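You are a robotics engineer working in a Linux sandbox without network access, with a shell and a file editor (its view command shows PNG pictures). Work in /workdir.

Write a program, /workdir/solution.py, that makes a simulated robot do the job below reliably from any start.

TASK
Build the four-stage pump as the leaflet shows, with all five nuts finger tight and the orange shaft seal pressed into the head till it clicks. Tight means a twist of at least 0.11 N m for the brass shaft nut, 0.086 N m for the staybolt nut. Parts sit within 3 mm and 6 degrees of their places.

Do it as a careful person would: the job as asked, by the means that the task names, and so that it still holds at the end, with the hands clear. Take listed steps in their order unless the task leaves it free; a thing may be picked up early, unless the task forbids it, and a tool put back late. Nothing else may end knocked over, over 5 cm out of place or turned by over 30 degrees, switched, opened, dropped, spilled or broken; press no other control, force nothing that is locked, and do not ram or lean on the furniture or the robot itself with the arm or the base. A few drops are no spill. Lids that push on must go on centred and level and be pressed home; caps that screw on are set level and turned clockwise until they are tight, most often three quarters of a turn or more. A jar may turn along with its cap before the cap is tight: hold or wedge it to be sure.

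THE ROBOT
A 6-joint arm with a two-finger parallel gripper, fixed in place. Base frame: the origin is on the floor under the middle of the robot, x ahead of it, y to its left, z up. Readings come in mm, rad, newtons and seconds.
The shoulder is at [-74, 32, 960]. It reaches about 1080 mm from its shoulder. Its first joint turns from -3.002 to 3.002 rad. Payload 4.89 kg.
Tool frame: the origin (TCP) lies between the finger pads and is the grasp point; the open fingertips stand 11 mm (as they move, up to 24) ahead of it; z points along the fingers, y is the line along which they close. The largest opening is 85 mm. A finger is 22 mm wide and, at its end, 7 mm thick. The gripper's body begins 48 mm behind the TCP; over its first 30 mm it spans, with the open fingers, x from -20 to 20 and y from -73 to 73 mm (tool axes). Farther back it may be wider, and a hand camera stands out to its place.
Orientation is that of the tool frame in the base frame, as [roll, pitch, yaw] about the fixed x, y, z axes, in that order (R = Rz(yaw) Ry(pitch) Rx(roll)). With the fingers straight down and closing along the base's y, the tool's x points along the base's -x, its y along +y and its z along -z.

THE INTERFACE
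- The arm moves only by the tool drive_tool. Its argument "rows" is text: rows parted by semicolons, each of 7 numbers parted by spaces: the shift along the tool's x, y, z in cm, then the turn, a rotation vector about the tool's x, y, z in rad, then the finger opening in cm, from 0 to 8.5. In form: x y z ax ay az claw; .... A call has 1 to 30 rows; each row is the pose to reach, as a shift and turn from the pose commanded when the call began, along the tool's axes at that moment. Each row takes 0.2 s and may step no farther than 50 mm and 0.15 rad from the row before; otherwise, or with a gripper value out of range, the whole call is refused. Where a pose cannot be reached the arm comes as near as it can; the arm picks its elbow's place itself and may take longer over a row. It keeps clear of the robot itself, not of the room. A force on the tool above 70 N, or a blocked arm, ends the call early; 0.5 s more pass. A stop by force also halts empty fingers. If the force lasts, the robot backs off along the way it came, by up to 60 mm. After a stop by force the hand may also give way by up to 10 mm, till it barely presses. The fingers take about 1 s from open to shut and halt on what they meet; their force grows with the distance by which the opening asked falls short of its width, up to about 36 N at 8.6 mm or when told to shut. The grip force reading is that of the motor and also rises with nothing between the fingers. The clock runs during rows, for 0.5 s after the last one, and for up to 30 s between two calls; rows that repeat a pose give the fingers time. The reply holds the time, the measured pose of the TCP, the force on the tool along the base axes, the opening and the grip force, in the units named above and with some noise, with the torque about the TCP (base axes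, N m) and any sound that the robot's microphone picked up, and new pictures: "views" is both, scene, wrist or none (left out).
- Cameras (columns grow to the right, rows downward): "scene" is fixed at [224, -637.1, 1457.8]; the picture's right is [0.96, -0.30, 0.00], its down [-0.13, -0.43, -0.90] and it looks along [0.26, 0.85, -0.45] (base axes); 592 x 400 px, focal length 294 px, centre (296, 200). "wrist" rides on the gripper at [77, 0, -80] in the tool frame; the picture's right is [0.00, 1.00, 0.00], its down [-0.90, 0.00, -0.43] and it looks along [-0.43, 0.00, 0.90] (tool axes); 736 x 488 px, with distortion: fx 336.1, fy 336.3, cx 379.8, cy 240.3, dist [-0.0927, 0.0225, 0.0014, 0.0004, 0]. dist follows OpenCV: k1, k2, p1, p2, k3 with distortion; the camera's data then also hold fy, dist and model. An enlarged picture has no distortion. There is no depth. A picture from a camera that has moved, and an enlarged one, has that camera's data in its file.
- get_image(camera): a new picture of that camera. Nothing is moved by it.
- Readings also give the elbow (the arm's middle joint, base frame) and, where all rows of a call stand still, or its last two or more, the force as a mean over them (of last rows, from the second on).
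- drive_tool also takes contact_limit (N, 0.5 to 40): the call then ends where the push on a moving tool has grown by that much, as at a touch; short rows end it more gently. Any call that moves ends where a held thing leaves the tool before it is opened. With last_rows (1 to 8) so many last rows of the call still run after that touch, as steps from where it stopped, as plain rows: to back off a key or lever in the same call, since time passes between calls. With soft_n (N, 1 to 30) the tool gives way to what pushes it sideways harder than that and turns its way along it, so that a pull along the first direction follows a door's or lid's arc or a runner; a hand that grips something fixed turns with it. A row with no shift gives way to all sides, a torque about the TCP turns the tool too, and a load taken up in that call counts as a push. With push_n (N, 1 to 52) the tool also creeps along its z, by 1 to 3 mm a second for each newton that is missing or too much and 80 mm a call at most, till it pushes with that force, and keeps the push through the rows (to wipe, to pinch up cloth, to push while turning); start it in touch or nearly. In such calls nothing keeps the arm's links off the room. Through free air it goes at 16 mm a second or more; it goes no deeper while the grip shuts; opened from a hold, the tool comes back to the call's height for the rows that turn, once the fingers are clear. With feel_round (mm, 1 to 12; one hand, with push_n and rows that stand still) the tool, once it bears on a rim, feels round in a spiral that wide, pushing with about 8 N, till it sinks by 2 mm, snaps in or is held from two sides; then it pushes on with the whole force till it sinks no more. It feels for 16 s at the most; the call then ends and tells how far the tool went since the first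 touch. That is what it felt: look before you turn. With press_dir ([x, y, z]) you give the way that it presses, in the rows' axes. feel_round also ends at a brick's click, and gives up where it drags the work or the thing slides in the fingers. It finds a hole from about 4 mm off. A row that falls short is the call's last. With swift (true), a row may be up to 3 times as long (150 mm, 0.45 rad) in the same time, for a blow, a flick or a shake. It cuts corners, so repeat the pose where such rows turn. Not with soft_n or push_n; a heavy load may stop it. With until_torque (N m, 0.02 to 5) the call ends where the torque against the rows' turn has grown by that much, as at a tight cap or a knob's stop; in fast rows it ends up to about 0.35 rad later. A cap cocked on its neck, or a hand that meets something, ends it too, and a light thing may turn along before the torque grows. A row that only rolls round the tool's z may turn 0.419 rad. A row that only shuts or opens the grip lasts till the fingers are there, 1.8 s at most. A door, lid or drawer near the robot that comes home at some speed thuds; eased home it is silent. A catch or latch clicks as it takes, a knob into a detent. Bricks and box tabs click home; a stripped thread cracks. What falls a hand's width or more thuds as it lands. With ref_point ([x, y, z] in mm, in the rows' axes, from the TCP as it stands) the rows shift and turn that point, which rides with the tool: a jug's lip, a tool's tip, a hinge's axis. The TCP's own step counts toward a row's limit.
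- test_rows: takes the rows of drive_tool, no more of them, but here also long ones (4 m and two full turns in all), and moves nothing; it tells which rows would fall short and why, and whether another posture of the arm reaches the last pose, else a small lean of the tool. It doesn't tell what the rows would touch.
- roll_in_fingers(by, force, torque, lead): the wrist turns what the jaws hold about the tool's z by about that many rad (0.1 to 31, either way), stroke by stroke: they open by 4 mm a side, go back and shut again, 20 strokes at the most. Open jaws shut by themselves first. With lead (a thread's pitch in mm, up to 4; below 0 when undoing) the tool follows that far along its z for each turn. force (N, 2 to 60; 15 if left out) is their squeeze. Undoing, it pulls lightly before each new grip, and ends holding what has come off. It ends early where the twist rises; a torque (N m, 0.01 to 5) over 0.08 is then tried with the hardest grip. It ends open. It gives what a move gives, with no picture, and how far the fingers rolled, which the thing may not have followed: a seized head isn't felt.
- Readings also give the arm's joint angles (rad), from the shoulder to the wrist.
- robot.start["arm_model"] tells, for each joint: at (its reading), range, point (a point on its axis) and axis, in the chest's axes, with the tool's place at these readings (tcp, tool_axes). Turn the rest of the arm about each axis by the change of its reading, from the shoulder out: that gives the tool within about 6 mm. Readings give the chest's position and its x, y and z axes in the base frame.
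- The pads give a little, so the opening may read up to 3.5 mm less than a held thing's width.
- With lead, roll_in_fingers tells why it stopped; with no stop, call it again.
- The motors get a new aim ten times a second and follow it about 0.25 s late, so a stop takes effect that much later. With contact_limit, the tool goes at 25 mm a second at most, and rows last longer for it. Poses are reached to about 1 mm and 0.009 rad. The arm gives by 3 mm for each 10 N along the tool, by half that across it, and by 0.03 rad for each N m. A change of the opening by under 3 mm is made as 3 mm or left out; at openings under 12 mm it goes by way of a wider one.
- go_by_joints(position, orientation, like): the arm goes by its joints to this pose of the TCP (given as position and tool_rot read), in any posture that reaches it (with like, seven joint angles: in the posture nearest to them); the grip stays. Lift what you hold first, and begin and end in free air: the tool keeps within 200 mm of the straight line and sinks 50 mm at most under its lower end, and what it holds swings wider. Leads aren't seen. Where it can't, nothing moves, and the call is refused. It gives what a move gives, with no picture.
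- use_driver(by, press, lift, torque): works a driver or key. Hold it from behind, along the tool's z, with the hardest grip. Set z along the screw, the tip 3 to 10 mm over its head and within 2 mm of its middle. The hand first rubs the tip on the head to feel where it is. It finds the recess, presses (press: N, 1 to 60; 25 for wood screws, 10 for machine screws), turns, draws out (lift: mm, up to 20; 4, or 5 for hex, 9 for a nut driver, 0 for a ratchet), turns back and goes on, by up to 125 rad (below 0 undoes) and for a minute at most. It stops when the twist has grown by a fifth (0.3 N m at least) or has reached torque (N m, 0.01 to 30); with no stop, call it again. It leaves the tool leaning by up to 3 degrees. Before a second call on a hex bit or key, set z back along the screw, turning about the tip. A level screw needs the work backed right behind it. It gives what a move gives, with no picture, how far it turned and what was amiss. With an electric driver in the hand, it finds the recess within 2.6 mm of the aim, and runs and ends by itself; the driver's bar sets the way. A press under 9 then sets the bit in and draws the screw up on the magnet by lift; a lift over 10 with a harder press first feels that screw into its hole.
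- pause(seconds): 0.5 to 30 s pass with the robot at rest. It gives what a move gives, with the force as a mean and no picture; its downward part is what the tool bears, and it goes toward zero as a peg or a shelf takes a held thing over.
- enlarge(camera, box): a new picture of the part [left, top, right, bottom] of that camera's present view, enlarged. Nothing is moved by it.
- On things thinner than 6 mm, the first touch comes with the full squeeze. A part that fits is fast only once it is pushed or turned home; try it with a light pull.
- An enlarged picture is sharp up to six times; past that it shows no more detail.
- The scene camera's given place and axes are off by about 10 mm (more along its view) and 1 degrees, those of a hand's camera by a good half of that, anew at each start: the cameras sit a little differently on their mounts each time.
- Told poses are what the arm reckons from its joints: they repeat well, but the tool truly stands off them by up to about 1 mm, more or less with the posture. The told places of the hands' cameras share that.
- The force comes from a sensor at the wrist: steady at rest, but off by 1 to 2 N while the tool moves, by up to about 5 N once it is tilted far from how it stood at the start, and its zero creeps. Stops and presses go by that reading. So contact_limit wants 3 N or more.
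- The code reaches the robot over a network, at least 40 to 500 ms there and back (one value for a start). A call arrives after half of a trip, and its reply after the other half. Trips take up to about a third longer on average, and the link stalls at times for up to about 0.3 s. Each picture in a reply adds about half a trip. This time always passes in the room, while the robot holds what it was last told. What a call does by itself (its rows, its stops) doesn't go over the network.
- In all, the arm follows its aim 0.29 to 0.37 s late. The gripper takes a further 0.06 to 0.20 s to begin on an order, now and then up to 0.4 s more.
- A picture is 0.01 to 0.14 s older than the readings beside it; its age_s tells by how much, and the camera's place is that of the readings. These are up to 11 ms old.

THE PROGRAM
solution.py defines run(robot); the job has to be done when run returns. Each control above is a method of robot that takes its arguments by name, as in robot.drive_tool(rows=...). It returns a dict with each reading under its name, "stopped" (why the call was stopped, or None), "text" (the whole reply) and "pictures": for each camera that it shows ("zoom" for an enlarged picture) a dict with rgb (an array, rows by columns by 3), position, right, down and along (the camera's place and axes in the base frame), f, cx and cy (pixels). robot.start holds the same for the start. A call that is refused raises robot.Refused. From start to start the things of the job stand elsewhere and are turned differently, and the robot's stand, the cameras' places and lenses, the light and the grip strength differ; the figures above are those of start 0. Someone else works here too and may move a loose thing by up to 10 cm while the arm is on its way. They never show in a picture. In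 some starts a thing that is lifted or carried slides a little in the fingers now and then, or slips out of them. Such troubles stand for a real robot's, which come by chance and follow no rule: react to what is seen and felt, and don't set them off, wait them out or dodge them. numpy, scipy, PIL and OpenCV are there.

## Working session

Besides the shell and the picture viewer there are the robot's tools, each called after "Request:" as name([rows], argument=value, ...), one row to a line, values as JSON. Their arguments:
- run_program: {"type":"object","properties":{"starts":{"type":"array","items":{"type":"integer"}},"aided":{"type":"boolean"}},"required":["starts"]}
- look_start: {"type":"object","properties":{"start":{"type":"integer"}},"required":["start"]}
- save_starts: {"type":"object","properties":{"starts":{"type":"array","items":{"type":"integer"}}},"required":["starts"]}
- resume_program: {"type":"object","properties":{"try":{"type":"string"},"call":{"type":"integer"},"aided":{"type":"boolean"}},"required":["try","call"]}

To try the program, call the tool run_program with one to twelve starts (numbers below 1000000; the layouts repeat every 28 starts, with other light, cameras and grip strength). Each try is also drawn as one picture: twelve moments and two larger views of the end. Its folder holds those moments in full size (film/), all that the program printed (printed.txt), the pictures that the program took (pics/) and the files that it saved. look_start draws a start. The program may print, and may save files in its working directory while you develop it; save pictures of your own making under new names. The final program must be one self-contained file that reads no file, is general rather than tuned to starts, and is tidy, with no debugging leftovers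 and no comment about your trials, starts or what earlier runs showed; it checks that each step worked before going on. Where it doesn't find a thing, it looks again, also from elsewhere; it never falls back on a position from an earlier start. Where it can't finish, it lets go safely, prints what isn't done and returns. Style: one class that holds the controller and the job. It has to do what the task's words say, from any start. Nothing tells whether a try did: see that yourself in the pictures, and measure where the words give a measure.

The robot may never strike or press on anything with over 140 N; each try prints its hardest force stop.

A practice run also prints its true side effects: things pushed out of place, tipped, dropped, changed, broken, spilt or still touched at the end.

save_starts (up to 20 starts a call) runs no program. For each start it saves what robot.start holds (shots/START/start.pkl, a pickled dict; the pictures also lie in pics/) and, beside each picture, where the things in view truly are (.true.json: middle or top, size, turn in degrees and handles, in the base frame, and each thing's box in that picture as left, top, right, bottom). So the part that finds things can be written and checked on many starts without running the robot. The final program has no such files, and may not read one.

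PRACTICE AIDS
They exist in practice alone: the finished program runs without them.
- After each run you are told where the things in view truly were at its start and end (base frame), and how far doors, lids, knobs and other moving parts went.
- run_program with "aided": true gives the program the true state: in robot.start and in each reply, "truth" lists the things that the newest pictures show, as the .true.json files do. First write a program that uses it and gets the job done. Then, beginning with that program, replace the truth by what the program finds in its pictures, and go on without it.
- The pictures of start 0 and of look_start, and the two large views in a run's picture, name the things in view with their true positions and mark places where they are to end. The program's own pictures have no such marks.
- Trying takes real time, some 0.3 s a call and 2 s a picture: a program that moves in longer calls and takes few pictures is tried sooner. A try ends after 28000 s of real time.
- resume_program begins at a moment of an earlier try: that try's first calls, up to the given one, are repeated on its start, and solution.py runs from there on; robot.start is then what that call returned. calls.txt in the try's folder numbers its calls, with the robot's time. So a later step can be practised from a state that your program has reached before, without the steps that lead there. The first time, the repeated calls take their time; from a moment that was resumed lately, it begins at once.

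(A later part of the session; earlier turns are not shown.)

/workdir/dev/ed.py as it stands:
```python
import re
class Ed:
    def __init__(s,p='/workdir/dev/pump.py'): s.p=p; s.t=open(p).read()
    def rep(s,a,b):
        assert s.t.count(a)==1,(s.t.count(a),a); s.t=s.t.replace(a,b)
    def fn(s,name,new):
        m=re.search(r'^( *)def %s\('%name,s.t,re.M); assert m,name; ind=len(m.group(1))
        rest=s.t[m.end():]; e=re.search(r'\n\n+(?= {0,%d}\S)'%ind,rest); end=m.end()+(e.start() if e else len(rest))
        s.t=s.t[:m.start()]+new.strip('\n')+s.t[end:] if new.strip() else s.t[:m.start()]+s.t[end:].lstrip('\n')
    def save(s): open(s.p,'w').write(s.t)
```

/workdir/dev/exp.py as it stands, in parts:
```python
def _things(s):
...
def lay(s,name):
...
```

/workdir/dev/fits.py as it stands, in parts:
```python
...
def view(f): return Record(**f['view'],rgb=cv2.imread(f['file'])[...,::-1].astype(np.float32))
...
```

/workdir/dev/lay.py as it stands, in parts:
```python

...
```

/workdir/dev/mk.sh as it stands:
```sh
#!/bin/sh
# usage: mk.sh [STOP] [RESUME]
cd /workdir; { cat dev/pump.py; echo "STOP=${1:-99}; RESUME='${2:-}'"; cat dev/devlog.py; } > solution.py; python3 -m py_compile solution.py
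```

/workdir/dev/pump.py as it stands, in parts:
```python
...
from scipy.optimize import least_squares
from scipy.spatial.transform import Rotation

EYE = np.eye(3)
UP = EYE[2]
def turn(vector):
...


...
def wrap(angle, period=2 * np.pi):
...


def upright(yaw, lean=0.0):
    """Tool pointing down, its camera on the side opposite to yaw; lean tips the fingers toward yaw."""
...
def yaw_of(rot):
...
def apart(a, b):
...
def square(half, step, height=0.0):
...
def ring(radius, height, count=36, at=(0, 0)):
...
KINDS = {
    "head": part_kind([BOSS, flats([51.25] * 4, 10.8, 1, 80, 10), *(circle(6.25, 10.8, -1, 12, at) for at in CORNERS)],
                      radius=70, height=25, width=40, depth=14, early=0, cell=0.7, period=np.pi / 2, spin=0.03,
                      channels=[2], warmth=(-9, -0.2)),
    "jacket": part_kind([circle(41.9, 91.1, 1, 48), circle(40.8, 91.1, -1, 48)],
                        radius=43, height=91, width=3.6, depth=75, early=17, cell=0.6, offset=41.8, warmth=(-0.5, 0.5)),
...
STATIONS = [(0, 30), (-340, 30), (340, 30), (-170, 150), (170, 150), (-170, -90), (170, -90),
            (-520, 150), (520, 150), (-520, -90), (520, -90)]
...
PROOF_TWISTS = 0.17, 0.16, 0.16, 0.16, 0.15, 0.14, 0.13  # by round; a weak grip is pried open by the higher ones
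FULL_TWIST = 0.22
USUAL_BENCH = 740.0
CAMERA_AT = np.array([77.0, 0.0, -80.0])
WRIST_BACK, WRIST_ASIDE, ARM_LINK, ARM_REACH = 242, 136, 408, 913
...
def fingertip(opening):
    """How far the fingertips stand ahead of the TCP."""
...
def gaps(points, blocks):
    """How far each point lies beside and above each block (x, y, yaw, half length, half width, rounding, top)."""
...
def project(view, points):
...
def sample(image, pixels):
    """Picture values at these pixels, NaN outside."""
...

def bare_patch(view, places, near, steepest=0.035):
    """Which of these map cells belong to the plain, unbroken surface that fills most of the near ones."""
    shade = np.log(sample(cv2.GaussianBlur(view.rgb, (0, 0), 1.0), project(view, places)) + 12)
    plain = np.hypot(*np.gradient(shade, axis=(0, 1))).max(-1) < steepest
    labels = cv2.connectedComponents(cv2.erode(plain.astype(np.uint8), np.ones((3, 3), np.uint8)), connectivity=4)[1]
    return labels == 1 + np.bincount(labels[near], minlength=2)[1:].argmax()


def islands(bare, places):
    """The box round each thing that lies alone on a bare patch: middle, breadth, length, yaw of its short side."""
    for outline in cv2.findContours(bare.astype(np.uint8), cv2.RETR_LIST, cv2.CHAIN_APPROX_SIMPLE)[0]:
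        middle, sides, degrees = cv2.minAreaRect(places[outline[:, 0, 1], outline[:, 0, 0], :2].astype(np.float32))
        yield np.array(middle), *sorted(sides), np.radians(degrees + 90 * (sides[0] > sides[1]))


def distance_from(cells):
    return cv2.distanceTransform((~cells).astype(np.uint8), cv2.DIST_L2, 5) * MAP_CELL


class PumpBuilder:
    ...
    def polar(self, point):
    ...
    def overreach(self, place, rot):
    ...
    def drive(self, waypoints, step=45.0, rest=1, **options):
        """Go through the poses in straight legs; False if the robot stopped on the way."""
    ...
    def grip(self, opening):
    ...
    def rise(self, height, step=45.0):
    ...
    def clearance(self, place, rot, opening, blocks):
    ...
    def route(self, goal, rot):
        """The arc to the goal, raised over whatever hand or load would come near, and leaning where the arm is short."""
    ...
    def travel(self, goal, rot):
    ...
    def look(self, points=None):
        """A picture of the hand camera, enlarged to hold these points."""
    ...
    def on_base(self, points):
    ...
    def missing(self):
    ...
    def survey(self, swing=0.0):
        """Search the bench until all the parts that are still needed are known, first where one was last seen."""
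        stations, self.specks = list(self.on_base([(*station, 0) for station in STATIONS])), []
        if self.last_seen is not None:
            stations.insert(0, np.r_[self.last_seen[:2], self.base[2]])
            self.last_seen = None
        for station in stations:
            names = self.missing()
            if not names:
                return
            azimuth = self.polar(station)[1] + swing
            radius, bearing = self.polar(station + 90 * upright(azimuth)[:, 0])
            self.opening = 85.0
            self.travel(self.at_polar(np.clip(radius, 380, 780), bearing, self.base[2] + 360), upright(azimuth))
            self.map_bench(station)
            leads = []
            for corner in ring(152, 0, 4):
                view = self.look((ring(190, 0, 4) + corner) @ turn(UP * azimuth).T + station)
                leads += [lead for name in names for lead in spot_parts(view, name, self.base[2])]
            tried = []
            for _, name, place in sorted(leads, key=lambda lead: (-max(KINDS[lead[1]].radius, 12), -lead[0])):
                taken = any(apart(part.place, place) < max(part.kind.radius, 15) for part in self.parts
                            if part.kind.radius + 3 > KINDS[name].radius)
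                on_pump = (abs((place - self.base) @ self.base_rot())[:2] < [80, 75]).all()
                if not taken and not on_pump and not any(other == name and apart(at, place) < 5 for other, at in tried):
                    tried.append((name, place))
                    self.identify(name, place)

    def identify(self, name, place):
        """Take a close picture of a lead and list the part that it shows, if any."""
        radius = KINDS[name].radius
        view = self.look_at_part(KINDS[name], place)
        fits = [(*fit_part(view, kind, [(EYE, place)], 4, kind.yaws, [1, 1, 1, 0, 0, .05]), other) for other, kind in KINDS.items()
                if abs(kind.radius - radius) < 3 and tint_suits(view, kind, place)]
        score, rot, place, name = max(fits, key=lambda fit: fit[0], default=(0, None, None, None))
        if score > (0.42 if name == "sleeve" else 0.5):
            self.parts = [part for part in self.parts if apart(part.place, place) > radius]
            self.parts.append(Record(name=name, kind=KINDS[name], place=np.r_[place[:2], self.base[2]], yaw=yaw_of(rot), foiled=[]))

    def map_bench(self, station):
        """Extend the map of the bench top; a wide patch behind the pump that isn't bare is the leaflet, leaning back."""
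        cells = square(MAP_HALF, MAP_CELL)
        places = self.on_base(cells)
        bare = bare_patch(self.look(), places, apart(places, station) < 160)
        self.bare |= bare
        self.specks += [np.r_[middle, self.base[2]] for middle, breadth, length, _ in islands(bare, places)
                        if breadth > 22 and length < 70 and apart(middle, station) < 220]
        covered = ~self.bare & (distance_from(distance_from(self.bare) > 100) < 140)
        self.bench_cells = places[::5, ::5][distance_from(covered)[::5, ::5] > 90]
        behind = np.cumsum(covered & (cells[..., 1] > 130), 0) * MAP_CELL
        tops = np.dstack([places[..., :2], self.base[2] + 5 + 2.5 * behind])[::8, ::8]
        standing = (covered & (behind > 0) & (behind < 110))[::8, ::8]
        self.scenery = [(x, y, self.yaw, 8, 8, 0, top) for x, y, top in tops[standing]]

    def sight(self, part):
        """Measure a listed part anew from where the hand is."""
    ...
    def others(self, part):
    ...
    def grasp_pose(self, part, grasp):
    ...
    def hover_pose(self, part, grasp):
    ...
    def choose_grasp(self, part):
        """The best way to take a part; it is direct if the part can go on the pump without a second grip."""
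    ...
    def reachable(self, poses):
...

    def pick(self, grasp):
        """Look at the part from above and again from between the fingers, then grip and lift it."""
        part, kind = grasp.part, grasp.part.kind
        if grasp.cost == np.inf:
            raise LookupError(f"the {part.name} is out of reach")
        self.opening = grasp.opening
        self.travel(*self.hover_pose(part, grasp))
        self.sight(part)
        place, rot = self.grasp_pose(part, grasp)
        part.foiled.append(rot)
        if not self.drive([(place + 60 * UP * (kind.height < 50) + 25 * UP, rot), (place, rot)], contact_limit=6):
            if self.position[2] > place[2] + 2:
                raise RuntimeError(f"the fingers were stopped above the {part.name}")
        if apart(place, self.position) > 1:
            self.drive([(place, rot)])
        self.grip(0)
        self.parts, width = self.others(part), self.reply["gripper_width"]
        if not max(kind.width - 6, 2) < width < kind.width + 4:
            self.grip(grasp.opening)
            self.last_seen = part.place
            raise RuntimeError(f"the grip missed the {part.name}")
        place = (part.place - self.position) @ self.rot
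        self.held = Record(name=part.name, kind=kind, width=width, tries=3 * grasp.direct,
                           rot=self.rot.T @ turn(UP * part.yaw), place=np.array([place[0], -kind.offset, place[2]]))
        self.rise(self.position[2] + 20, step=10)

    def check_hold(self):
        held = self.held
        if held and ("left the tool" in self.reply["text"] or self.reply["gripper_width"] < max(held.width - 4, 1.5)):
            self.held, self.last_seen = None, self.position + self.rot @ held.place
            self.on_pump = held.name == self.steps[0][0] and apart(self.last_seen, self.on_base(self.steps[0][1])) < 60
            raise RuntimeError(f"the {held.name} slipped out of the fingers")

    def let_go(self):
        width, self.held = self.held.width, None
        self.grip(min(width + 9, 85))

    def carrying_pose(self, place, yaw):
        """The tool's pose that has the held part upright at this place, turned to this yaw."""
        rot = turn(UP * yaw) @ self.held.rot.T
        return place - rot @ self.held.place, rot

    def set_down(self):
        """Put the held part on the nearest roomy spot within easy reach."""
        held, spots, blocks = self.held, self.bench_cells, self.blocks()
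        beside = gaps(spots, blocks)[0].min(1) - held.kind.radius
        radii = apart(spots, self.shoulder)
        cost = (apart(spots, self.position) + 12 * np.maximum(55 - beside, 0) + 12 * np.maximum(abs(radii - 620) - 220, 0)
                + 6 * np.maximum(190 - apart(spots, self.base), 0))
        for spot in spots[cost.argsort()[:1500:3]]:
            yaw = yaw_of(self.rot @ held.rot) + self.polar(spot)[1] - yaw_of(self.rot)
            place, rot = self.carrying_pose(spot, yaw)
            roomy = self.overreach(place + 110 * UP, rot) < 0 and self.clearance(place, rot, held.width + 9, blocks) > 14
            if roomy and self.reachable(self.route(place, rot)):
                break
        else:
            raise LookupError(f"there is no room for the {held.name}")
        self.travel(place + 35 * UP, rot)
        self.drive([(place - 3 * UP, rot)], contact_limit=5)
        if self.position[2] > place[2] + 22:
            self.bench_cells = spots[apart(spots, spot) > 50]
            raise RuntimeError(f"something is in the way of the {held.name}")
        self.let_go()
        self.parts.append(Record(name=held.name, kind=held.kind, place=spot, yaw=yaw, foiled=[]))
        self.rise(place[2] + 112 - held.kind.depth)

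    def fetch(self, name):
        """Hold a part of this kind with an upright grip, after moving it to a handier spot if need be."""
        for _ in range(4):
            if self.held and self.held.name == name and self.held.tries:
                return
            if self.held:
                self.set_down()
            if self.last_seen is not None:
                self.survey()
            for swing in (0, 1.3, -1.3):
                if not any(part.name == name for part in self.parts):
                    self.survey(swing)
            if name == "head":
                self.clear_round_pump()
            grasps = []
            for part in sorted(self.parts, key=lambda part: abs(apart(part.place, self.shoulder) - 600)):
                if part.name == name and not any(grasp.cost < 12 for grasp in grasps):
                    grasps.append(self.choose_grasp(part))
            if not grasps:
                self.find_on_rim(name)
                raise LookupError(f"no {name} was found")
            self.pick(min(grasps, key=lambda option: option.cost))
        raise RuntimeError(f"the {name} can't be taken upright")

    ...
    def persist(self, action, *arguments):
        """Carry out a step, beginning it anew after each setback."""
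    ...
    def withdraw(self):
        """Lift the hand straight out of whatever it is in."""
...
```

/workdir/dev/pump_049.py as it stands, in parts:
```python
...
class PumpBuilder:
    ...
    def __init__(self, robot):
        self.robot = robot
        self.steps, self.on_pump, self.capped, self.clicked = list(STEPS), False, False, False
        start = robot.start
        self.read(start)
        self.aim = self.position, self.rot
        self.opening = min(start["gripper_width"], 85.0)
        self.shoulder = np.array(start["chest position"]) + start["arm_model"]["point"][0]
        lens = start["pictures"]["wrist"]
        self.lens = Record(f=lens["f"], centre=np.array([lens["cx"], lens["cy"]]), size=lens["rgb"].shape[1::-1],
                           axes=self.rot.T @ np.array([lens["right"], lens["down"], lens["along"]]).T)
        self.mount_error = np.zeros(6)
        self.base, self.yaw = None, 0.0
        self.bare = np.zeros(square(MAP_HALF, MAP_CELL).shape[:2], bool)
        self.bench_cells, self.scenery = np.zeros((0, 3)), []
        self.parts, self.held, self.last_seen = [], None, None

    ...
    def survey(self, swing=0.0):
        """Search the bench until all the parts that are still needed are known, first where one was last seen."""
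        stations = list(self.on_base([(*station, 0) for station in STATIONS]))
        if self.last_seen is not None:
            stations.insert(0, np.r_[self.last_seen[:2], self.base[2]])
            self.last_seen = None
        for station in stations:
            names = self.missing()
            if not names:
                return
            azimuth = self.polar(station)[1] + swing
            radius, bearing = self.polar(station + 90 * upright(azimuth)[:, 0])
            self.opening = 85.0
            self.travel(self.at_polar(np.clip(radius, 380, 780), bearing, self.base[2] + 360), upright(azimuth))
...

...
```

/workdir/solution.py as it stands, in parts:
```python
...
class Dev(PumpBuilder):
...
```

```bash
cd /workdir; cp dev/pump_049.py dev/pump.py; python3 - <<'E'
import sys; sys.path.insert(0,'dev')
from ed import Ed
e=Ed()
e.rep("from scipy.spatial.transform import Rotation\n","from scipy.spatial import Delaunay\nfrom scipy.spatial.transform import Rotation\n")
e.rep("FULL_TWIST = 0.22\n","FULL_TWIST = 0.22\nTIP_OVER = 0.7  # a ring on its rim falls flat from this lean\n")
e.fn('bare_patch','''
def bare_patch(view, places, near, steepest=0.035):
    """Which of these map cells belong to the plain, unbroken surface that fills most of the near ones."""
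    shade = np.log(sample(cv2.GaussianBlur(view.rgb, (0, 0), 1.0), project(view, places)) + 12)
    plain = np.hypot(*np.gradient(shade, axis=(0, 1))).max(-1) < steepest
    labels = cv2.connectedComponents(cv2.erode(plain.astype(np.uint8), np.ones((3, 3), np.uint8)), connectivity=4)[1]
    return labels == 1 + np.bincount(labels[near], minlength=2)[1:].argmax()


def islands(view, places, near, least, most):
    """The middle of each thing of such a size that lies alone on the bench, and the yaw of its shorter side."""
    bare = bare_patch(view, places, near, steepest=0.1)
    for outline in cv2.findContours(bare.astype(np.uint8), cv2.RETR_LIST, cv2.CHAIN_APPROX_SIMPLE)[0]:
        rows, columns = outline[:, 0, 1], outline[:, 0, 0]
        middle, sides, degrees = cv2.minAreaRect(places[rows, columns, :2].astype(np.float32))
        if least < min(sides) and max(sides) < most and near[rows, columns].any():
            yield middle, np.radians(degrees + 90 * (sides[0] > sides[1]))
''')
e.rep("self.bench_cells, self.scenery = np.zeros((0, 3)), []","self.bench_cells, self.scenery, self.specks, self.finds = np.zeros((0, 3)), [], [], []")
e.rep("""        stations = list(self.on_base([(*station, 0) for station in STATIONS]))
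""","""        stations, self.specks = list(self.on_base([(*station, 0) for station in STATIONS])), []
""")
e.rep("""        places = self.on_base(cells)
        self.bare |= bare_patch(self.look(), places, apart(places, station) < 160)
""","""        view, places = self.look(), self.on_base(cells)
        near = apart(places, station) < 160
        self.bare |= bare_patch(view, places, near)
        self.specks += [np.r_[middle, self.base[2]] for middle, _ in islands(view, places, near, 18, 55)]
""")
e.rep("""yaw=yaw_of(rot), foiled=[]))

    def map_bench""","""yaw=yaw_of(rot), foiled=[]))
            self.finds.append(place)

    def map_bench""")
e.fn('pick','''
    def pick(self, grasp):
        """Look at the part again from above, then take it."""
        part = grasp.part
        if grasp.cost == np.inf:
            raise LookupError(f"the {part.name} is out of reach")
        self.opening = grasp.opening
        self.travel(*self.hover_pose(part, grasp))
        self.sight(part)
        place, rot = self.grasp_pose(part, grasp)
        part.foiled.append(rot)
        if not self.take(part, place, rot):
            self.last_seen = part.place
            raise RuntimeError(f"the grip missed the {part.name}")
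        self.held.tries = 3 * grasp.direct

    def take(self, part, place, rot):
        """Go down to this pose, grip the part and lift it; False if the fingers don't stop at its width."""
        kind, opening = part.kind, self.opening
        if not self.drive([(place + 60 * UP * (kind.height < 50) + 25 * UP, rot), (place, rot)], contact_limit=6):
            if self.position[2] > place[2] + 2:
                raise RuntimeError(f"the fingers were stopped above the {part.name}")
        if apart(place, self.position) > 1:
            self.drive([(place, rot)])
        self.grip(0)
        self.parts, width = self.others(part), self.reply["gripper_width"]
        if not max(kind.width - 6, 2) < width < kind.width + 4:
            self.grip(opening)
            return False
        place = (part.place - self.position) @ self.rot
        self.held = Record(name=part.name, kind=kind, width=width, tries=0,
                           rot=self.rot.T @ turn(UP * part.yaw), place=np.array([place[0], -kind.offset, place[2]]))
        self.rise(self.position[2] + 20, step=10)
        return True

    def pick_off_rim(self, name):
        """Look for a small part that came to rest on its rim, and take it so that it will be set down flat."""
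        kind = KINDS[name]
        for speck in self.specks:
            if kind.radius > 15 or any(apart(speck, part.place) < 20 for part in self.parts):
                continue
            heading, cells = self.heading(speck), square(35, 0.4, 10) + speck
            self.travel(speck + 150 * UP - CAMERA_AT[0] * upright(heading + 1.2)[:, 0], upright(heading + 1.2))
            shapes = islands(self.look(ring(42, 10) + speck), cells, apart(cells, speck) < 25, 9, 32)
            for (middle, yaw), quarter in product(shapes, (0, np.pi / 2)):
                part = Record(name=name, kind=kind, place=np.r_[middle, speck[2] + kind.width / 2], yaw=0.0)
                place = np.r_[middle, speck[2] + 6 + fingertip(kind.width)]
                rot, self.opening = upright(heading + wrap(yaw + quarter - heading, np.pi)), kind.width + 16
                self.travel(place + 85 * UP, rot)
                if self.take(part, place, rot):
                    self.held.rot = upright(0, TIP_OVER).T
                    self.held.place -= self.held.rot @ [-7, 0, kind.radius]
                    return True
        return False
''')
e.fn('set_down','''
    def set_down(self):
        """Put the held part on the nearest roomy spot within easy reach, best among the places where things stood."""
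        held, spots, blocks = self.held, self.bench_cells, self.blocks()
        beside = gaps(spots, blocks)[0].min(1) - held.kind.radius
        radii = apart(spots, self.shoulder)
        outlying = Delaunay(np.vstack([ring(70, 0, 4) + self.base, *self.finds])[:, :2]).find_simplex(spots[:, :2]) < 0
        cost = (apart(spots, self.position) + 12 * np.maximum(55 - beside, 0) + 12 * np.maximum(abs(radii - 620) - 220, 0)
                + 6 * np.maximum(190 - apart(spots, self.base), 0) + 400 * outlying)
        for spot in spots[cost.argsort()[::3]]:
            yaw = yaw_of(self.rot @ held.rot) + self.polar(spot)[1] - yaw_of(self.rot)
            place, rot = self.carrying_pose(spot, yaw)
            roomy = self.overreach(place + 110 * UP, rot) < 0 and self.clearance(place, rot, held.width + 9, blocks) > 14
            if roomy and self.reachable(self.route(place, rot)):
                break
        else:
            raise LookupError(f"there is no room for the {held.name}")
        self.travel(place + 35 * UP, rot)
        if self.drive([(place - 8 * UP, rot)], contact_limit=5) or self.position[2] > place[2] + 22:
            self.bench_cells = spots[apart(spots, spot) > 60]
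            raise RuntimeError(f"the {held.name} didn't touch down on the bench")
        self.let_go()
        self.parts.append(Record(name=held.name, kind=held.kind, place=spot, yaw=yaw, foiled=[]))
        self.rise(place[2] + 112 - held.kind.depth)
''')
e.rep("""            if not grasps:
                raise LookupError(f"no {name} was found")
            self.pick(min(grasps, key=lambda option: option.cost))
""","""            if grasps:
                self.pick(min(grasps, key=lambda option: option.cost))
            elif not self.pick_off_rim(name):
                raise LookupError(f"no {name} was found")
""")
e.save()
E
grep -n "held.rot\b" dev/pump.py | head -20
```

```text
488:            load = np.vstack([ring(radius, 0, 16), ring(radius / 2, 0, 8)]) @ self.held.rot.T + self.held.place
746:                    self.held.rot = upright(0, TIP_OVER).T
747:                    self.held.place -= self.held.rot @ [-7, 0, kind.radius]
764:        rot = turn(UP * yaw) @ self.held.rot.T
776:            yaw = yaw_of(self.rot @ held.rot) + self.polar(spot)[1] - yaw_of(self.rot)
829:        yaw = yaw_of(upright(self.yaw) @ self.held.rot)
837:        rot, place = self.rot @ held.rot, self.position + self.rot @ held.place
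845:        held.rot, held.place = self.rot.T @ rot, (place - self.position) @ self.rot
```

```bash
cd /workdir; sed -i 's/self.held.rot @ \[-7, 0, kind.radius\]/self.held.rot @ [7, 0, kind.radius]/' dev/pump.py; cat dev/lay.py > dev/exp.py; cat >> dev/exp.py <<'E'
def _tilts(s,n,at):
    s.robot.get_image(camera='wrist')
    return [((np.array(t['centre'])-at).round().tolist(),t['tilt']) for t in _things(s) if n.split()[0] in t['name'] and apart(np.array(t['centre']),at)<40]
def _install(s,name,seat):
    global STATIONS
    STATIONS=STATIONS[:1]
    for n in ('staybolt nut','sleeve','shaft nut','seal'):
        try:
            p=lay(s,n)
            if p is None: continue
        except (RuntimeError,LookupError) as e:
            print(n,'LAYERR',e); s.withdraw()
            if s.held: return
            continue
        try:
            s.parts=s.others(p); s.last_seen=p.place; s.persist(s.survey)
            print(n,'laid',_tilts(s,n,p.place),'missing',s.missing(),'specks',len(s.specks),end=' ')
            if n in s.missing():
                if s.persist(s.pick_off_rim,n):
                    print('w',s.held.width,end=' '); s.set_down(); p=s.parts[-1]
                    g=s.choose_grasp(p); s.opening=g.opening; s.travel(*s.hover_pose(p,g)); print(_tilts(s,n,p.place),end=' '); s.sight(p); print('seen',end='')
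                else: print('NOT FOUND',end=' ')
            print()
        except RuntimeError as e: print(n,'ERR',e); s.withdraw()
    raise LookupError('checked')
Dev.install=_install
Dev.give_up=lambda s,t: print(t)
E
sh dev/mk.sh; cat dev/exp.py >> solution.py; python3 -m py_compile solution.py
```

```text
(no output)
```

Request:
run_program(starts=[21,6,63,75,89,71], aided=true)

```text
start 21: the program ran to its end; ended at 237 s after 126 calls; force stops 0; side effects: none; picture: runs/051_start21/film.png
truly, at the start (base frame, mm): stage chamber middle [592.0, 58.0, 753.0], turned 129.0 degrees; stage impeller middle [548.0, -262.0, 746.0], turned 47.0 degrees; spacer sleeve middle [755.0, 21.0, 745.0], turned 25.0 degrees; stage chamber middle [626.0, 171.0, 753.0], turned -85.0 degrees; stage impeller middle [678.0, -577.0, 746.0], turned -170.0 degrees; spacer sleeve middle [338.0, -90.0, 745.0], turned -3.0 degrees; stage chamber middle [469.0, 103.0, 753.0], turned 87.0 degrees; stage impeller middle [647.0, -97.0, 746.0], turned 143.0 degrees; spacer sleeve middle [815.0, 194.0, 745.0], turned 162.0 degrees; stage chamber middle [359.0, 114.0, 753.0], turned 137.0 degrees; stage impeller middle [406.0, -561.0, 746.0], turned -25.0 degrees; outer jacket middle [539.0, 402.0, 786.0], turned 101.0 degrees; pump head middle [678.0, -271.0, 752.0], turned 140.0 degrees; orange shaft seal middle [346.0, -139.0, 745.0], turned -125.0 degrees; staybolt nut middle [423.0, -426.0, 745.0], turned 147.0 degrees; staybolt nut middle [443.0, -336.0, 745.0], turned -65.0 degrees
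truly, at the end (base frame, mm): stage chamber middle [592.0, 58.0, 753.0], turned 129.0 degrees; stage impeller middle [548.0, -262.0, 746.0], turned 47.0 degrees; spacer sleeve middle [755.0, 21.0, 745.0], turned 25.0 degrees; stage chamber middle [626.0, 171.0, 753.0], turned -85.0 degrees; stage impeller middle [678.0, -577.0, 746.0], turned -170.0 degrees; stage chamber middle [469.0, 103.0, 753.0], turned 87.0 degrees; stage impeller middle [647.0, -97.0, 746.0], turned 143.0 degrees; stage chamber middle [359.0, 114.0, 753.0], turned 137.0 degrees; stage impeller middle [406.0, -561.0, 746.0], turned -25.0 degrees; outer jacket middle [567.0, 464.0, 786.0], turned 100.0 degrees; pump head middle [678.0, -271.0, 752.0], turned 140.0 degrees; brass shaft nut middle [598.0, 277.0, 749.0], turned -97.0 degrees; orange shaft seal middle [346.0, -139.0, 745.0], turned -125.0 degrees; staybolt nut middle [423.0, -426.0, 745.0], turned 147.0 degrees; staybolt nut middle [443.0, -336.0, 745.0], turned -65.0 degrees; staybolt nut middle [546.0, -358.0, 748.0], turned 53.0 degrees
staybolt nut laid [] missing ['staybolt nut'] specks 5 NOT FOUND 
shaft nut laid [([-4.0, 4.0, 9.0], 90)] missing ['shaft nut', 'staybolt nut'] specks 1 w 22.1 shaft nut ERR the shaft nut slipped out of the fingers
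seal LAYERR the arm was stopped on its way
checked
[]

start 6: the program crashed; ended at 497 s after 255 calls; force stops 0; side effects: none; picture: runs/051_start6/film.png
truly, at the start (base frame, mm): stage chamber middle [76.0, 770.0, 753.0], turned -117.0 degrees; stage impeller middle [668.0, 236.0, 746.0], turned 157.0 degrees; stage chamber middle [396.0, 942.0, 753.0], turned -3.0 degrees; stage impeller middle [343.0, 447.0, 746.0], turned 103.0 degrees; spacer sleeve middle [526.0, 648.0, 745.0], turned 121.0 degrees; stage chamber middle [329.0, 827.0, 753.0], turned -49.0 degrees; stage impeller middle [783.0, 371.0, 746.0], turned 22.0 degrees; spacer sleeve middle [410.0, 748.0, 745.0], turned 145.0 degrees; stage chamber middle [253.0, 652.0, 753.0], turned -108.0 degrees; stage impeller middle [537.0, 360.0, 746.0], turned 8.0 degrees; outer jacket middle [99.0, 911.0, 786.0], turned 43.0 degrees; pump head middle [840.0, 253.0, 752.0], turned -62.0 degrees; brass shaft nut middle [295.0, 560.0, 745.0], turned -173.0 degrees; orange shaft seal middle [473.0, 701.0, 745.0], turned -47.0 degrees; staybolt nut middle [558.0, 758.0, 745.0], turned 162.0 degrees; staybolt nut middle [609.0, 300.0, 745.0], turned 48.0 degrees
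truly, at the end (base frame, mm): stage chamber middle [76.0, 770.0, 753.0], turned -117.0 degrees; stage impeller middle [668.0, 236.0, 746.0], turned 157.0 degrees; spacer sleeve middle [632.0, 378.0, 745.0], turned 42.0 degrees; stage chamber middle [396.0, 942.0, 753.0], turned -3.0 degrees; stage impeller middle [343.0, 447.0, 746.0], turned 103.0 degrees; spacer sleeve middle [526.0, 648.0, 745.0], turned 121.0 degrees; stage chamber middle [329.0, 827.0, 753.0], turned -49.0 degrees; stage impeller middle [783.0, 371.0, 746.0], turned 22.0 degrees; stage chamber middle [253.0, 652.0, 753.0], turned -108.0 degrees; stage impeller middle [537.0, 360.0, 746.0], turned 8.0 degrees; outer jacket middle [99.0, 911.0, 786.0], turned 43.0 degrees; pump head middle [840.0, 253.0, 752.0], turned -62.0 degrees; orange shaft seal middle [473.0, 701.0, 745.0], turned -47.0 degrees; staybolt nut middle [609.0, 300.0, 745.0], turned 48.0 degrees; staybolt nut middle [574.0, 448.0, 745.0], turned 88.0 degrees; staybolt nut middle [585.0, 673.0, 745.0], turned -51.0 degrees
staybolt nut laid [] missing ['staybolt nut'] specks 5 w 17.9 [([6.0, -0.0, 5.0], 0)] seen
sleeve laid [([1.0, 2.0, 11.0], 90)] missing ['sleeve'] specks 7 w 20.7 [([2.0, -0.0, 5.0], 0)] seen
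shaft nut LAYERR there is no room for the shaft nut
staybolt nut laid [] missing ['shaft nut', 'staybolt nut'] specks 7 w 17.9 [] seen
sleeve laid [([0.0, 3.0, 11.0], 90)] missing ['shaft nut', 'sleeve'] specks 7 w 20.7 [([0.0, -0.0, 5.0], 0)] seen
['0:the arm was stopped on its way', '0:the arm was stopped on its way', '0:the staybolt nut slipped out of the fingers', '1:the staybolt nut slipped out of the fingers'] 
Traceback (most recent call last):
  File "solution.py", line 1145, in run
    try: j.build()
         ~~~~~~~^^
  File "solution.py", line 1053, in build
    self.persist(self.install, name, self.on_base(seat))
    ~~~~~~~~~~~~^^^^^^^^^^^^^^^^^^^^^^^^^^^^^^^^^^^^^^^^
  File "solution.py", line 1019, in persist
    return action(*arguments)
  File "solution.py", line 1169, in _install
    p=lay(s,n)
  File "solution.py", line 1151, in lay
    part=min((p for p in s.parts if p.name==name),key=lambda p:abs(apart(p.place,s.shoulder)-700)-0.5*min(apart(p.place,s.base),200))
ValueError: min() iterable argument is empty

start 63: the program ran to its end; ended at 229 s after 136 calls; force stops 0; side effects: none; picture: runs/051_start63/film.png
truly, at the start (base frame, mm): stage chamber middle [618.0, -370.0, 753.0], turned 173.0 degrees; stage impeller middle [279.0, -326.0, 746.0], turned 159.0 degrees; spacer sleeve middle [303.0, -494.0, 745.0], turned 157.0 degrees; stage chamber middle [548.0, -112.0, 753.0], turned -109.0 degrees; stage impeller middle [387.0, -551.0, 746.0], turned -43.0 degrees; spacer sleeve middle [279.0, -120.0, 745.0], turned 2.0 degrees; stage chamber middle [502.0, -241.0, 753.0], turned 13.0 degrees; stage impeller middle [296.0, -231.0, 746.0], turned 151.0 degrees; stage chamber middle [370.0, -118.0, 753.0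], turned -72.0 degrees; stage impeller middle [487.0, -696.0, 746.0], turned -16.0 degrees; outer jacket middle [475.0, 10.0, 786.0], turned 173.0 degrees; pump head middle [553.0, -543.0, 752.0], turned 52.0 degrees; brass shaft nut middle [610.0, 54.0, 745.0], turned -88.0 degrees; orange shaft seal middle [256.0, -486.0, 745.0], turned -177.0 degrees; staybolt nut middle [524.0, -796.0, 745.0], turned 35.0 degrees; staybolt nut middle [338.0, -794.0, 745.0], turned 16.0 degrees
truly, at the end (base frame, mm): stage chamber middle [618.0, -370.0, 753.0], turned 173.0 degrees; stage impeller middle [279.0, -326.0, 746.0], turned 159.0 degrees; stage chamber middle [548.0, -112.0, 753.0], turned -109.0 degrees; stage impeller middle [387.0, -551.0, 746.0], turned -43.0 degrees; spacer sleeve middle [279.0, -120.0, 745.0], turned 2.0 degrees; stage chamber middle [502.0, -241.0, 753.0], turned 13.0 degrees; stage impeller middle [296.0, -231.0, 746.0], turned 151.0 degrees; spacer sleeve middle [595.0, -32.0, 745.0], turned -132.0 degrees; stage chamber middle [370.0, -118.0, 753.0], turned -72.0 degrees; stage impeller middle [487.0, -696.0, 746.0], turned -16.0 degrees; outer jacket middle [475.0, 10.0, 786.0], turned 173.0 degrees; pump head middle [553.0, -543.0, 752.0], turned 52.0 degrees; brass shaft nut middle [520.0, 96.0, 745.0], turned -152.0 degrees; leaflet middle [804.0, -402.0, 873.0], turned -97.0 degrees
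staybolt nut laid [] missing ['staybolt nut'] specks 3 NOT FOUND 
sleeve laid [([18.0, -1.0, 5.0], 180)] missing ['staybolt nut'] specks 4 
shaft nut LAYERR the shaft nut slipped out of the fingers
seal laid [([-1.0, 0.0, 29.0], 90)] missing ['seal', 'shaft nut', 'staybolt nut'] specks 2 NOT FOUND 
checked
['0:the arm was stopped on its way', '0:the arm was stopped on its way']

start 75: the program crashed; ended at 392 s after 218 calls; force stops 0; side effects: ms shaft nut on the floor; picture: runs/051_start75/film.png
truly, at the start (base frame, mm): stage chamber middle [794.0, -545.0, 753.0], turned -102.0 degrees; stage impeller middle [387.0, -483.0, 746.0], turned -146.0 degrees; spacer sleeve middle [670.0, -309.0, 745.0], turned -138.0 degrees; stage chamber middle [930.0, -423.0, 753.0], turned 112.0 degrees; stage impeller middle [465.0, -419.0, 746.0], turned 4.0 degrees; spacer sleeve middle [650.0, -218.0, 745.0], turned -16.0 degrees; stage chamber middle [689.0, -453.0, 753.0], turned 114.0 degrees; stage impeller middle [309.0, -848.0, 746.0], turned 116.0 degrees; spacer sleeve middle [709.0, -184.0, 745.0], turned -116.0 degrees; stage chamber middle [570.0, -367.0, 753.0], turned -35.0 degrees; stage impeller middle [298.0, -616.0, 746.0], turned -51.0 degrees; outer jacket middle [975.0, -223.0, 786.0], turned -144.0 degrees; pump head middle [649.0, -668.0, 752.0], turned 64.0 degrees; orange shaft seal middle [482.0, -759.0, 745.0], turned -106.0 degrees; staybolt nut middle [448.0, -603.0, 745.0], turned -83.0 degrees; staybolt nut middle [407.0, -739.0, 745.0], turned -146.0 degrees
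truly, at the end (base frame, mm): stage chamber middle [794.0, -545.0, 753.0], turned -102.0 degrees; stage impeller middle [387.0, -483.0, 746.0], turned -146.0 degrees; spacer sleeve middle [654.0, -303.0, 745.0], turned -113.0 degrees; stage chamber middle [930.0, -423.0, 753.0], turned 112.0 degrees; stage impeller middle [465.0, -419.0, 746.0], turned 4.0 degrees; spacer sleeve middle [650.0, -218.0, 745.0], turned -16.0 degrees; stage chamber middle [689.0, -453.0, 753.0], turned 114.0 degrees; stage impeller middle [309.0, -848.0, 746.0], turned 116.0 degrees; spacer sleeve middle [726.0, -188.0, 745.0], turned -98.0 degrees; stage chamber middle [570.0, -367.0, 753.0], turned -35.0 degrees; stage impeller middle [298.0, -616.0, 746.0], turned -51.0 degrees; outer jacket middle [975.0, -223.0, 786.0], turned -144.0 degrees; pump head middle [649.0, -668.0, 752.0], turned 64.0 degrees; orange shaft seal middle [482.0, -759.0, 745.0], turned -106.0 degrees; staybolt nut middle [407.0, -739.0, 745.0], turned -146.0 degrees; staybolt nut middle [708.0, -96.0, 748.0], turned -87.0 degrees
staybolt nut laid [] missing ['staybolt nut'] specks 6 NOT FOUND 
sleeve laid [([1.0, -1.0, 11.0], 90)] missing ['sleeve', 'staybolt nut'] specks 7 w 20.8 [([-2.0, -2.0, 5.0], 0)] seen
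shaft nut LAYERR the shaft nut didn't touch down on the bench
staybolt nut laid [] missing ['shaft nut', 'staybolt nut'] specks 4 NOT FOUND 
sleeve laid [([2.0, -1.0, 11.0], 90)] missing ['shaft nut', 'sleeve', 'staybolt nut'] specks 5 w 20.8 [([-1.0, 0.0, 5.0], 0)] seen
[] 
Traceback (most recent call last):
  File "solution.py", line 1145, in run
    try: j.build()
         ~~~~~~~^^
  File "solution.py", line 1053, in build
    self.persist(self.install, name, self.on_base(seat))
    ~~~~~~~~~~~~^^^^^^^^^^^^^^^^^^^^^^^^^^^^^^^^^^^^^^^^
  File "solution.py", line 1019, in persist
    return action(*arguments)
  File "solution.py", line 1169, in _install
    p=lay(s,n)
  File "solution.py", line 1151, in lay
    part=min((p for p in s.parts if p.name==name),key=lambda p:abs(apart(p.place,s.shoulder)-700)-0.5*min(apart(p.place,s.base),200))
ValueError: min() iterable argument is empty

start 89: the program ran to its end; ended at 215 s after 134 calls; force stops 0; side effects: ms seal on the floor; picture: runs/051_start89/film.png
truly, at the start (base frame, mm): stage chamber middle [383.0, 485.0, 753.0], turned 89.0 degrees; stage impeller middle [495.0, 366.0, 746.0], turned 52.0 degrees; stage chamber middle [523.0, 815.0, 753.0], turned -133.0 degrees; stage impeller middle [998.0, 247.0, 746.0], turned 53.0 degrees; stage chamber middle [476.0, 662.0, 753.0], turned 134.0 degrees; stage impeller middle [903.0, 340.0, 746.0], turned -130.0 degrees; stage chamber middle [662.0, 653.0, 753.0], turned -167.0 degrees; stage impeller middle [692.0, 456.0, 746.0], turned 133.0 degrees; outer jacket middle [343.0, 852.0, 786.0], turned -103.0 degrees; pump head middle [832.0, 477.0, 752.0], turned 64.0 degrees; brass shaft nut middle [468.0, 869.0, 745.0], turned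 -19.0 degrees; orange shaft seal middle [862.0, 180.0, 745.0], turned -88.0 degrees; staybolt nut middle [864.0, 247.0, 745.0], turned -165.0 degrees; staybolt nut middle [713.0, 560.0, 745.0], turned 152.0 degrees; staybolt nut middle [729.0, 298.0, 745.0], turned 71.0 degrees; staybolt nut middle [632.0, 336.0, 745.0], turned -139.0 degrees
truly, at the end (base frame, mm): stage chamber middle [383.0, 485.0, 753.0], turned 89.0 degrees; stage impeller middle [495.0, 366.0, 746.0], turned 52.0 degrees; spacer sleeve middle [421.0, 717.0, 745.0], turned 179.0 degrees; stage chamber middle [523.0, 815.0, 753.0], turned -133.0 degrees; stage impeller middle [998.0, 247.0, 746.0], turned 53.0 degrees; spacer sleeve middle [384.0, 752.0, 745.0], turned -108.0 degrees; stage chamber middle [476.0, 662.0, 753.0], turned 134.0 degrees; stage impeller middle [903.0, 340.0, 746.0], turned -130.0 degrees; spacer sleeve middle [669.0, 259.0, 750.0], turned -66.0 degrees; stage chamber middle [662.0, 653.0, 753.0], turned -167.0 degrees; stage impeller middle [692.0, 456.0, 746.0], turned 133.0 degrees; outer jacket middle [343.0, 852.0, 786.0], turned -103.0 degrees; pump head middle [832.0, 477.0, 752.0], turned 64.0 degrees; brass shaft nut middle [468.0, 869.0, 745.0], turned -19.0 degrees; staybolt nut middle [864.0, 247.0, 745.0], turned -165.0 degrees; staybolt nut middle [713.0, 560.0, 745.0], turned 152.0 degrees
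staybolt nut laid [] missing ['staybolt nut'] specks 0 NOT FOUND 
sleeve laid [([1.0, 2.0, 10.0], 90)] missing ['sleeve', 'staybolt nut'] specks 0 NOT FOUND 
shaft nut LAYERR the fingers were stopped above the shaft nut
seal laid [] missing ['seal', 'sleeve', 'staybolt nut'] specks 0 NOT FOUND 
checked
['0:the arm was stopped on its way', '0:the arm was stopped on its way', '0:the arm was stopped on its way']

start 71: the program crashed; ended at 212 s after 135 calls; force stops 0; side effects: ms nut3 is still touched; picture: runs/051_start71/film.png
truly, at the start (base frame, mm): stage chamber middle [458.0, 764.0, 753.0], turned 79.0 degrees; stage impeller middle [618.0, 793.0, 746.0], turned 139.0 degrees; spacer sleeve middle [479.0, 400.0, 745.0], turned -79.0 degrees; stage chamber middle [411.0, 896.0, 753.0], turned -78.0 degrees; stage impeller middle [409.0, 457.0, 746.0], turned 170.0 degrees; spacer sleeve middle [319.0, 543.0, 745.0], turned 137.0 degrees; stage chamber middle [281.0, 622.0, 753.0], turned 71.0 degrees; stage impeller middle [632.0, 317.0, 746.0], turned 18.0 degrees; spacer sleeve middle [90.0, 837.0, 745.0], turned 80.0 degrees; stage chamber middle [195.0, 746.0, 753.0], turned 75.0 degrees; stage impeller middle [629.0, 446.0, 746.0], turned -44.0 degrees; outer jacket middle [235.0, 937.0, 786.0], turned 70.0 degrees; pump head middle [686.0, 560.0, 752.0], turned -59.0 degrees; brass shaft nut middle [340.0, 681.0, 745.0], turned 95.0 degrees; orange shaft seal middle [546.0, 512.0, 745.0], turned -27.0 degrees; staybolt nut middle [784.0, 249.0, 745.0], turned 15.0 degrees
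truly, at the end (base frame, mm): stage chamber middle [458.0, 764.0, 753.0], turned 79.0 degrees; stage impeller middle [618.0, 793.0, 746.0], turned 139.0 degrees; stage chamber middle [411.0, 896.0, 753.0], turned -78.0 degrees; stage impeller middle [409.0, 457.0, 746.0], turned 170.0 degrees; stage chamber middle [281.0, 622.0, 753.0], turned 71.0 degrees; stage impeller middle [632.0, 317.0, 746.0], turned 18.0 degrees; spacer sleeve middle [90.0, 837.0, 745.0], turned 80.0 degrees; stage chamber middle [195.0, 746.0, 753.0], turned 75.0 degrees; stage impeller middle [629.0, 446.0, 746.0], turned -44.0 degrees; outer jacket middle [235.0, 937.0, 786.0], turned 70.0 degrees; pump head middle [686.0, 560.0, 752.0], turned -59.0 degrees; orange shaft seal middle [546.0, 512.0, 745.0], turned -27.0 degrees; staybolt nut middle [846.0, 557.0, 745.0], turned 132.0 degrees; staybolt nut middle [897.0, 578.0, 851.0], turned -120.0 degrees; jacket seals carton middle [1181.0, 559.0, 765.0], turned -51.0 degrees; leaflet middle [769.0, 872.0, 873.0], turned -40.0 degrees
staybolt nut laid [([2.0, -4.0, 8.0], 90)] missing ['staybolt nut'] specks 2 NOT FOUND 
sleeve LAYERR there is no room for the sleeve
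staybolt nut LAYERR there is no room for the staybolt nut
staybolt nut LAYERR there is no room for the staybolt nut
staybolt nut LAYERR there is no room for the staybolt nut
['0:the arm was stopped on its way'] 
Traceback (most recent call last):
  File "solution.py", line 1145, in run
    try: j.build()
         ~~~~~~~^^
  File "solution.py", line 1053, in build
    self.persist(self.install, name, self.on_base(seat))
    ~~~~~~~~~~~~^^^^^^^^^^^^^^^^^^^^^^^^^^^^^^^^^^^^^^^^
  File "solution.py", line 1019, in persist
    return action(*arguments)
  File "solution.py", line 1169, in _install
    p=lay(s,n)
  File "solution.py", line 1151, in lay
    part=min((p for p in s.parts if p.name==name),key=lambda p:abs(apart(p.place,s.shoulder)-700)-0.5*min(apart(p.place,s.base),200))
ValueError: min() iterable argument is empty
```

```bash
cd /workdir; grep -v "test would\|fit identify" runs/051_start89/log.txt | sed -n '14,200p' | cut -c1-190 | tail -52; echo; grep -v "test would\|fit identify" runs/051_start75/log.txt | grep -A12 "PICK shaft" | cut -c1-190
```

```text
  71  109.4     drive  [670.  294.5 864.8] F [1.1, -0.7, 1.6] w 84.8 out of reach, approached as far as the arm can: row 1 (row 1: joint 3 at its end (1 is at the shoulder); short by 11.0 mm
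  71  110.3 SURVEY ['staybolt nut'] 0.0
  72  110.3     drive  [ 532.9  465.4 1100.2] F [-0.3, -0.2, -0.3] w 84.8 
  77  115.4 SURVEYED missing ['staybolt nut'] 18 base [576.18 506.12 740.61] 0.7860509993698673
  78  115.4 PICK sleeve [332.3  660.9  740.61] r 715 {'swing': 1.05, 'lean': 0.6, 'ahead': 6.0, 'direct': 0.0, 'opening': 32.8, 'cost': 0.06}
  79  115.4     drive  [328.  654.1 878.6] F [-1.8, 0.6, -1.1] w 33.2 
  80  124.0 fit sight sleeve 0.78 [332.76 660.9  740.65] d [0.46 0.01 0.04] turn [0. 0. 0.]
  81  124.0     drive {'contact_limit': 6} [329.2 653.4 768.9] F [-1.9, 0.6, -0.8] w 33.2 
  82  129.5     drive  [328.7 654.4 768.9] F [-2.2, 0.7, -0.8] w 20.8 
  83  131.4     drive  [328.7 654.4 788.6] F [-1.7, 0.5, -1.4] w 20.8 
  83  132.9 SET DOWN
  86  132.9     drive  [627.4 395.9 935.3] F [0.9, -0.6, 0.7] w 20.8 
  87  140.8     drive  [689.2 267.9 793.7] F [1.6, -0.6, 1.6] w 20.8 
  88  143.5     drive {'contact_limit': 5} [688.4 267.9 763.1] F [0.9, -0.8, 3.5] w 20.8 stopped in row 1: the force on the tool changed by as much as was asked; the commanded pose now lies 
  88  145.8 LETGO sleeve [ 239.16 -110.82    4.27] held [-1.83 -0.   29.44]
  89  145.8     drive  [689.3 268.4 763.1] F [1.1, -0.4, 1.8] w 29.6 
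  90  148.5     drive  [689.2 268.1 786.3] F [1.7, -0.9, 1.3] w 29.6 out of reach, approached as far as the arm can: row 1 (row 1: joint 3 at its end (1 is at the shoulder); short by 12.0 mm
  90  149.5 SURVEY ['sleeve', 'staybolt nut'] 0.0
  91  149.5     drive  [686.8 267.4 826.3] F [1.6, -0.7, 1.2] w 85.2 out of reach, approached as far as the arm can: row 2 (row 2: joint 3 at its end (1 is at the shoulder); short by 40.0 mm
  91  151.6 SETBACK the arm was stopped on its way
  92  151.6     drive  [685.1 266.3 850.3] F [1.5, -0.8, 1.3] w 85.2 out of reach, approached as far as the arm can: row 2 (row 2: joint 3 at its end (1 is at the shoulder); short by 25.0 mm
  92  152.7 SURVEY ['sleeve', 'staybolt nut'] 0.0
  93  152.7     drive  [ 533.3  464.5 1100.7] F [0.1, -0.3, -0.3] w 85.2 
  99  157.9 TILTED spacer sleeve [ 238.89 -107.85   10.39] 90
  99  157.9 SURVEYED missing ['sleeve', 'staybolt nut'] 17 base [576.18 506.12 740.61] 0.7860509993698673
 100  157.9 PICK shaft nut [467.89 869.82 740.61] r 961 {'swing': 2.09, 'lean': 0.6, 'ahead': 6.0, 'direct': 0.0, 'opening': 30.7, 'cost': 1.83}
 101  157.9     drive  [476.4 867.6 878.8] F [-0.9, 0.7, -0.1] w 30.8 
 102  169.6     drive  [475.5 867.4 879.1] F [-0.9, 0.8, 0.0] w 30.8 
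 103  171.5 fit sight shaft nut 0.97 [468.12 868.87 740.6 ] d [ 0.23 -0.95 -0.01] turn [0.   0.   0.17]
 104  171.5     drive {'contact_limit': 6} [475.1 866.2 877.2] F [-0.6, 0.7, -0.1] w 30.8 out of reach, approached as far as the arm can: row 1 (row 1: joint 3 at its end (1 is at the should
 104  172.6 PICK seal [862.39 181.06 740.61] r 823 {'swing': 0.0, 'lean': 0.6, 'ahead': 6.0, 'direct': 0.0, 'opening': 35.9, 'cost': 0.06}
 105  172.6     drive  [849.4 242.8 878.2] F [-1.1, 0.3, -0.1] w 36.0 
 106  179.1     drive  [853.7 180.6 879.1] F [-1.0, -0.2, -0.6] w 36.0 
 107  180.6 fit sight seal 0.89 [862.51 180.7  740.62] d [ 0.12 -0.36  0.01] turn [0. 0. 0.]
 108  180.6     drive {'contact_limit': 6} [854.4 180.6 770.1] F [-0.7, -0.3, 0.0] w 36.0 
 109  186.0     drive  [854.4 180.6 770.1] F [-0.7, -0.2, 0.0] w 24.0 
 110  187.7     drive  [854.4 180.7 789.8] F [-0.7, -0.4, -0.8] w 24.0 
 110  189.2 SET DOWN
 121  189.2     drive  [688.7 266.8 795.3] F [1.4, -0.7, 1.7] w 24.0 
 122  197.0     drive {'contact_limit': 5} [689.3 267.  781.5] F [1.4, -0.6, 2.3] w 24.0 stopped in row 1: the force on the tool changed by as much as was asked; the commanded pose now lies 
 122  198.6 LETGO seal [ 239.93 -111.9    20.74] held [-2.68  0.   31.53]
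 123  198.6     drive  [689.3 267.  781.5] F [1.2, -0.6, 1.9] w 33.6 
 124  200.1     drive  [687.4 266.3 825.5] F [1.0, -0.6, 1.3] w 33.6 out of reach, approached as far as the arm can: row 2 (row 2: joint 3 at its end (1 is at the shoulder); short by 44.0 mm
 124  201.2 SURVEY ['seal', 'sleeve', 'staybolt nut'] 0.0
 125  201.2     drive  [686.3 265.9 845.5] F [1.3, -0.4, 1.6] w 85.2 out of reach, approached as far as the arm can: row 1 (row 1: joint 3 at its end (1 is at the shoulder); short by 21.0 mm
 125  202.9 SETBACK the arm was stopped on its way
 126  202.9     drive  [684.6 265.2 865.6] F [0.8, -0.5, 1.8] w 85.2 out of reach, approached as far as the arm can: row 1 (row 1: joint 3 at its end (1 is at the shoulder); short by 11.0 mm
 126  203.8 SURVEY ['seal', 'sleeve', 'staybolt nut'] 0.0
 127  203.8     drive  [ 532.5  464.3 1100.7] F [-0.5, 0.0, -0.2] w 85.2 heard: thud
 133  209.0 TILTED spacer sleeve [ 240.3  -109.27    9.39] 90
 133  209.0 TILTED orange shaft seal [-2923.68   391.31  -728.61] 90
 133  209.0 SURVEYED missing ['seal', 'sleeve', 'staybolt nut'] 16 base [576.18 506.12 740.61] 0.7860509993698673

 129  204.1 PICK shaft nut [ 791.83 -215.18  739.95] r 763 {'swing': 0.0, 'lean': 0.6, 'ahead': 6.0, 'direct': 0.0, 'opening': 30.7, 'cost': 0.48}
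 130  204.1     drive  [ 783.7 -215.1  877.8] F [-0.3, 0.2, -0.4] w 30.8 
 131  208.6 fit sight shaft nut 0.95 [ 790.78 -214.67  739.95] d [-1.04  0.51 -0.  ] turn [0.   0.   0.09]
 132  208.6     drive {'contact_limit': 6} [ 782.8 -214.7  768.7] F [-0.3, 0.0, 0.1] w 30.8 
 133  214.1     drive  [ 782.8 -214.7  768.8] F [0.1, -0.2, 0.4] w 18.8 
 134  215.8     drive  [ 782.6 -214.7  788.3] F [-0.2, 0.4, -0.6] w 18.8 
 134  217.2 SET DOWN
 141  217.2     drive  [ 715.7 -114.1  792.3] F [0.0, -0.2, -0.1] w 18.8 
 142  223.0     drive {'contact_limit': 5} [ 715.4 -114.2  779.5] F [-0.4, -0.3, 0.9] w 18.8 stopped in row 1: the force on the tool changed by as much as was asked; the commanded pose now l
 143  224.5     drive  [ 716.3 -114.3  874.9] F [-0.1, 0.2, -1.0] w 18.8 
 143  226.0 PICK staybolt nut [ 148.24 -741.4   739.95] r 747 {'swing': 4.19, 'lean': 0.6, 'ahead': 6.0, 'direct': 0.0, 'opening': 28.9, 'cost': 0.06}
 144  226.0     drive  [ 530.5 -523.8  957.7] F [0.4, 0.4, -0.3] w 28.8 heard: thud, thud, thud, thud
 145  232.6     drive  [ 148.6 -733.6  877.6] F [1.2, 1.6, -0.8] w 28.8 
```

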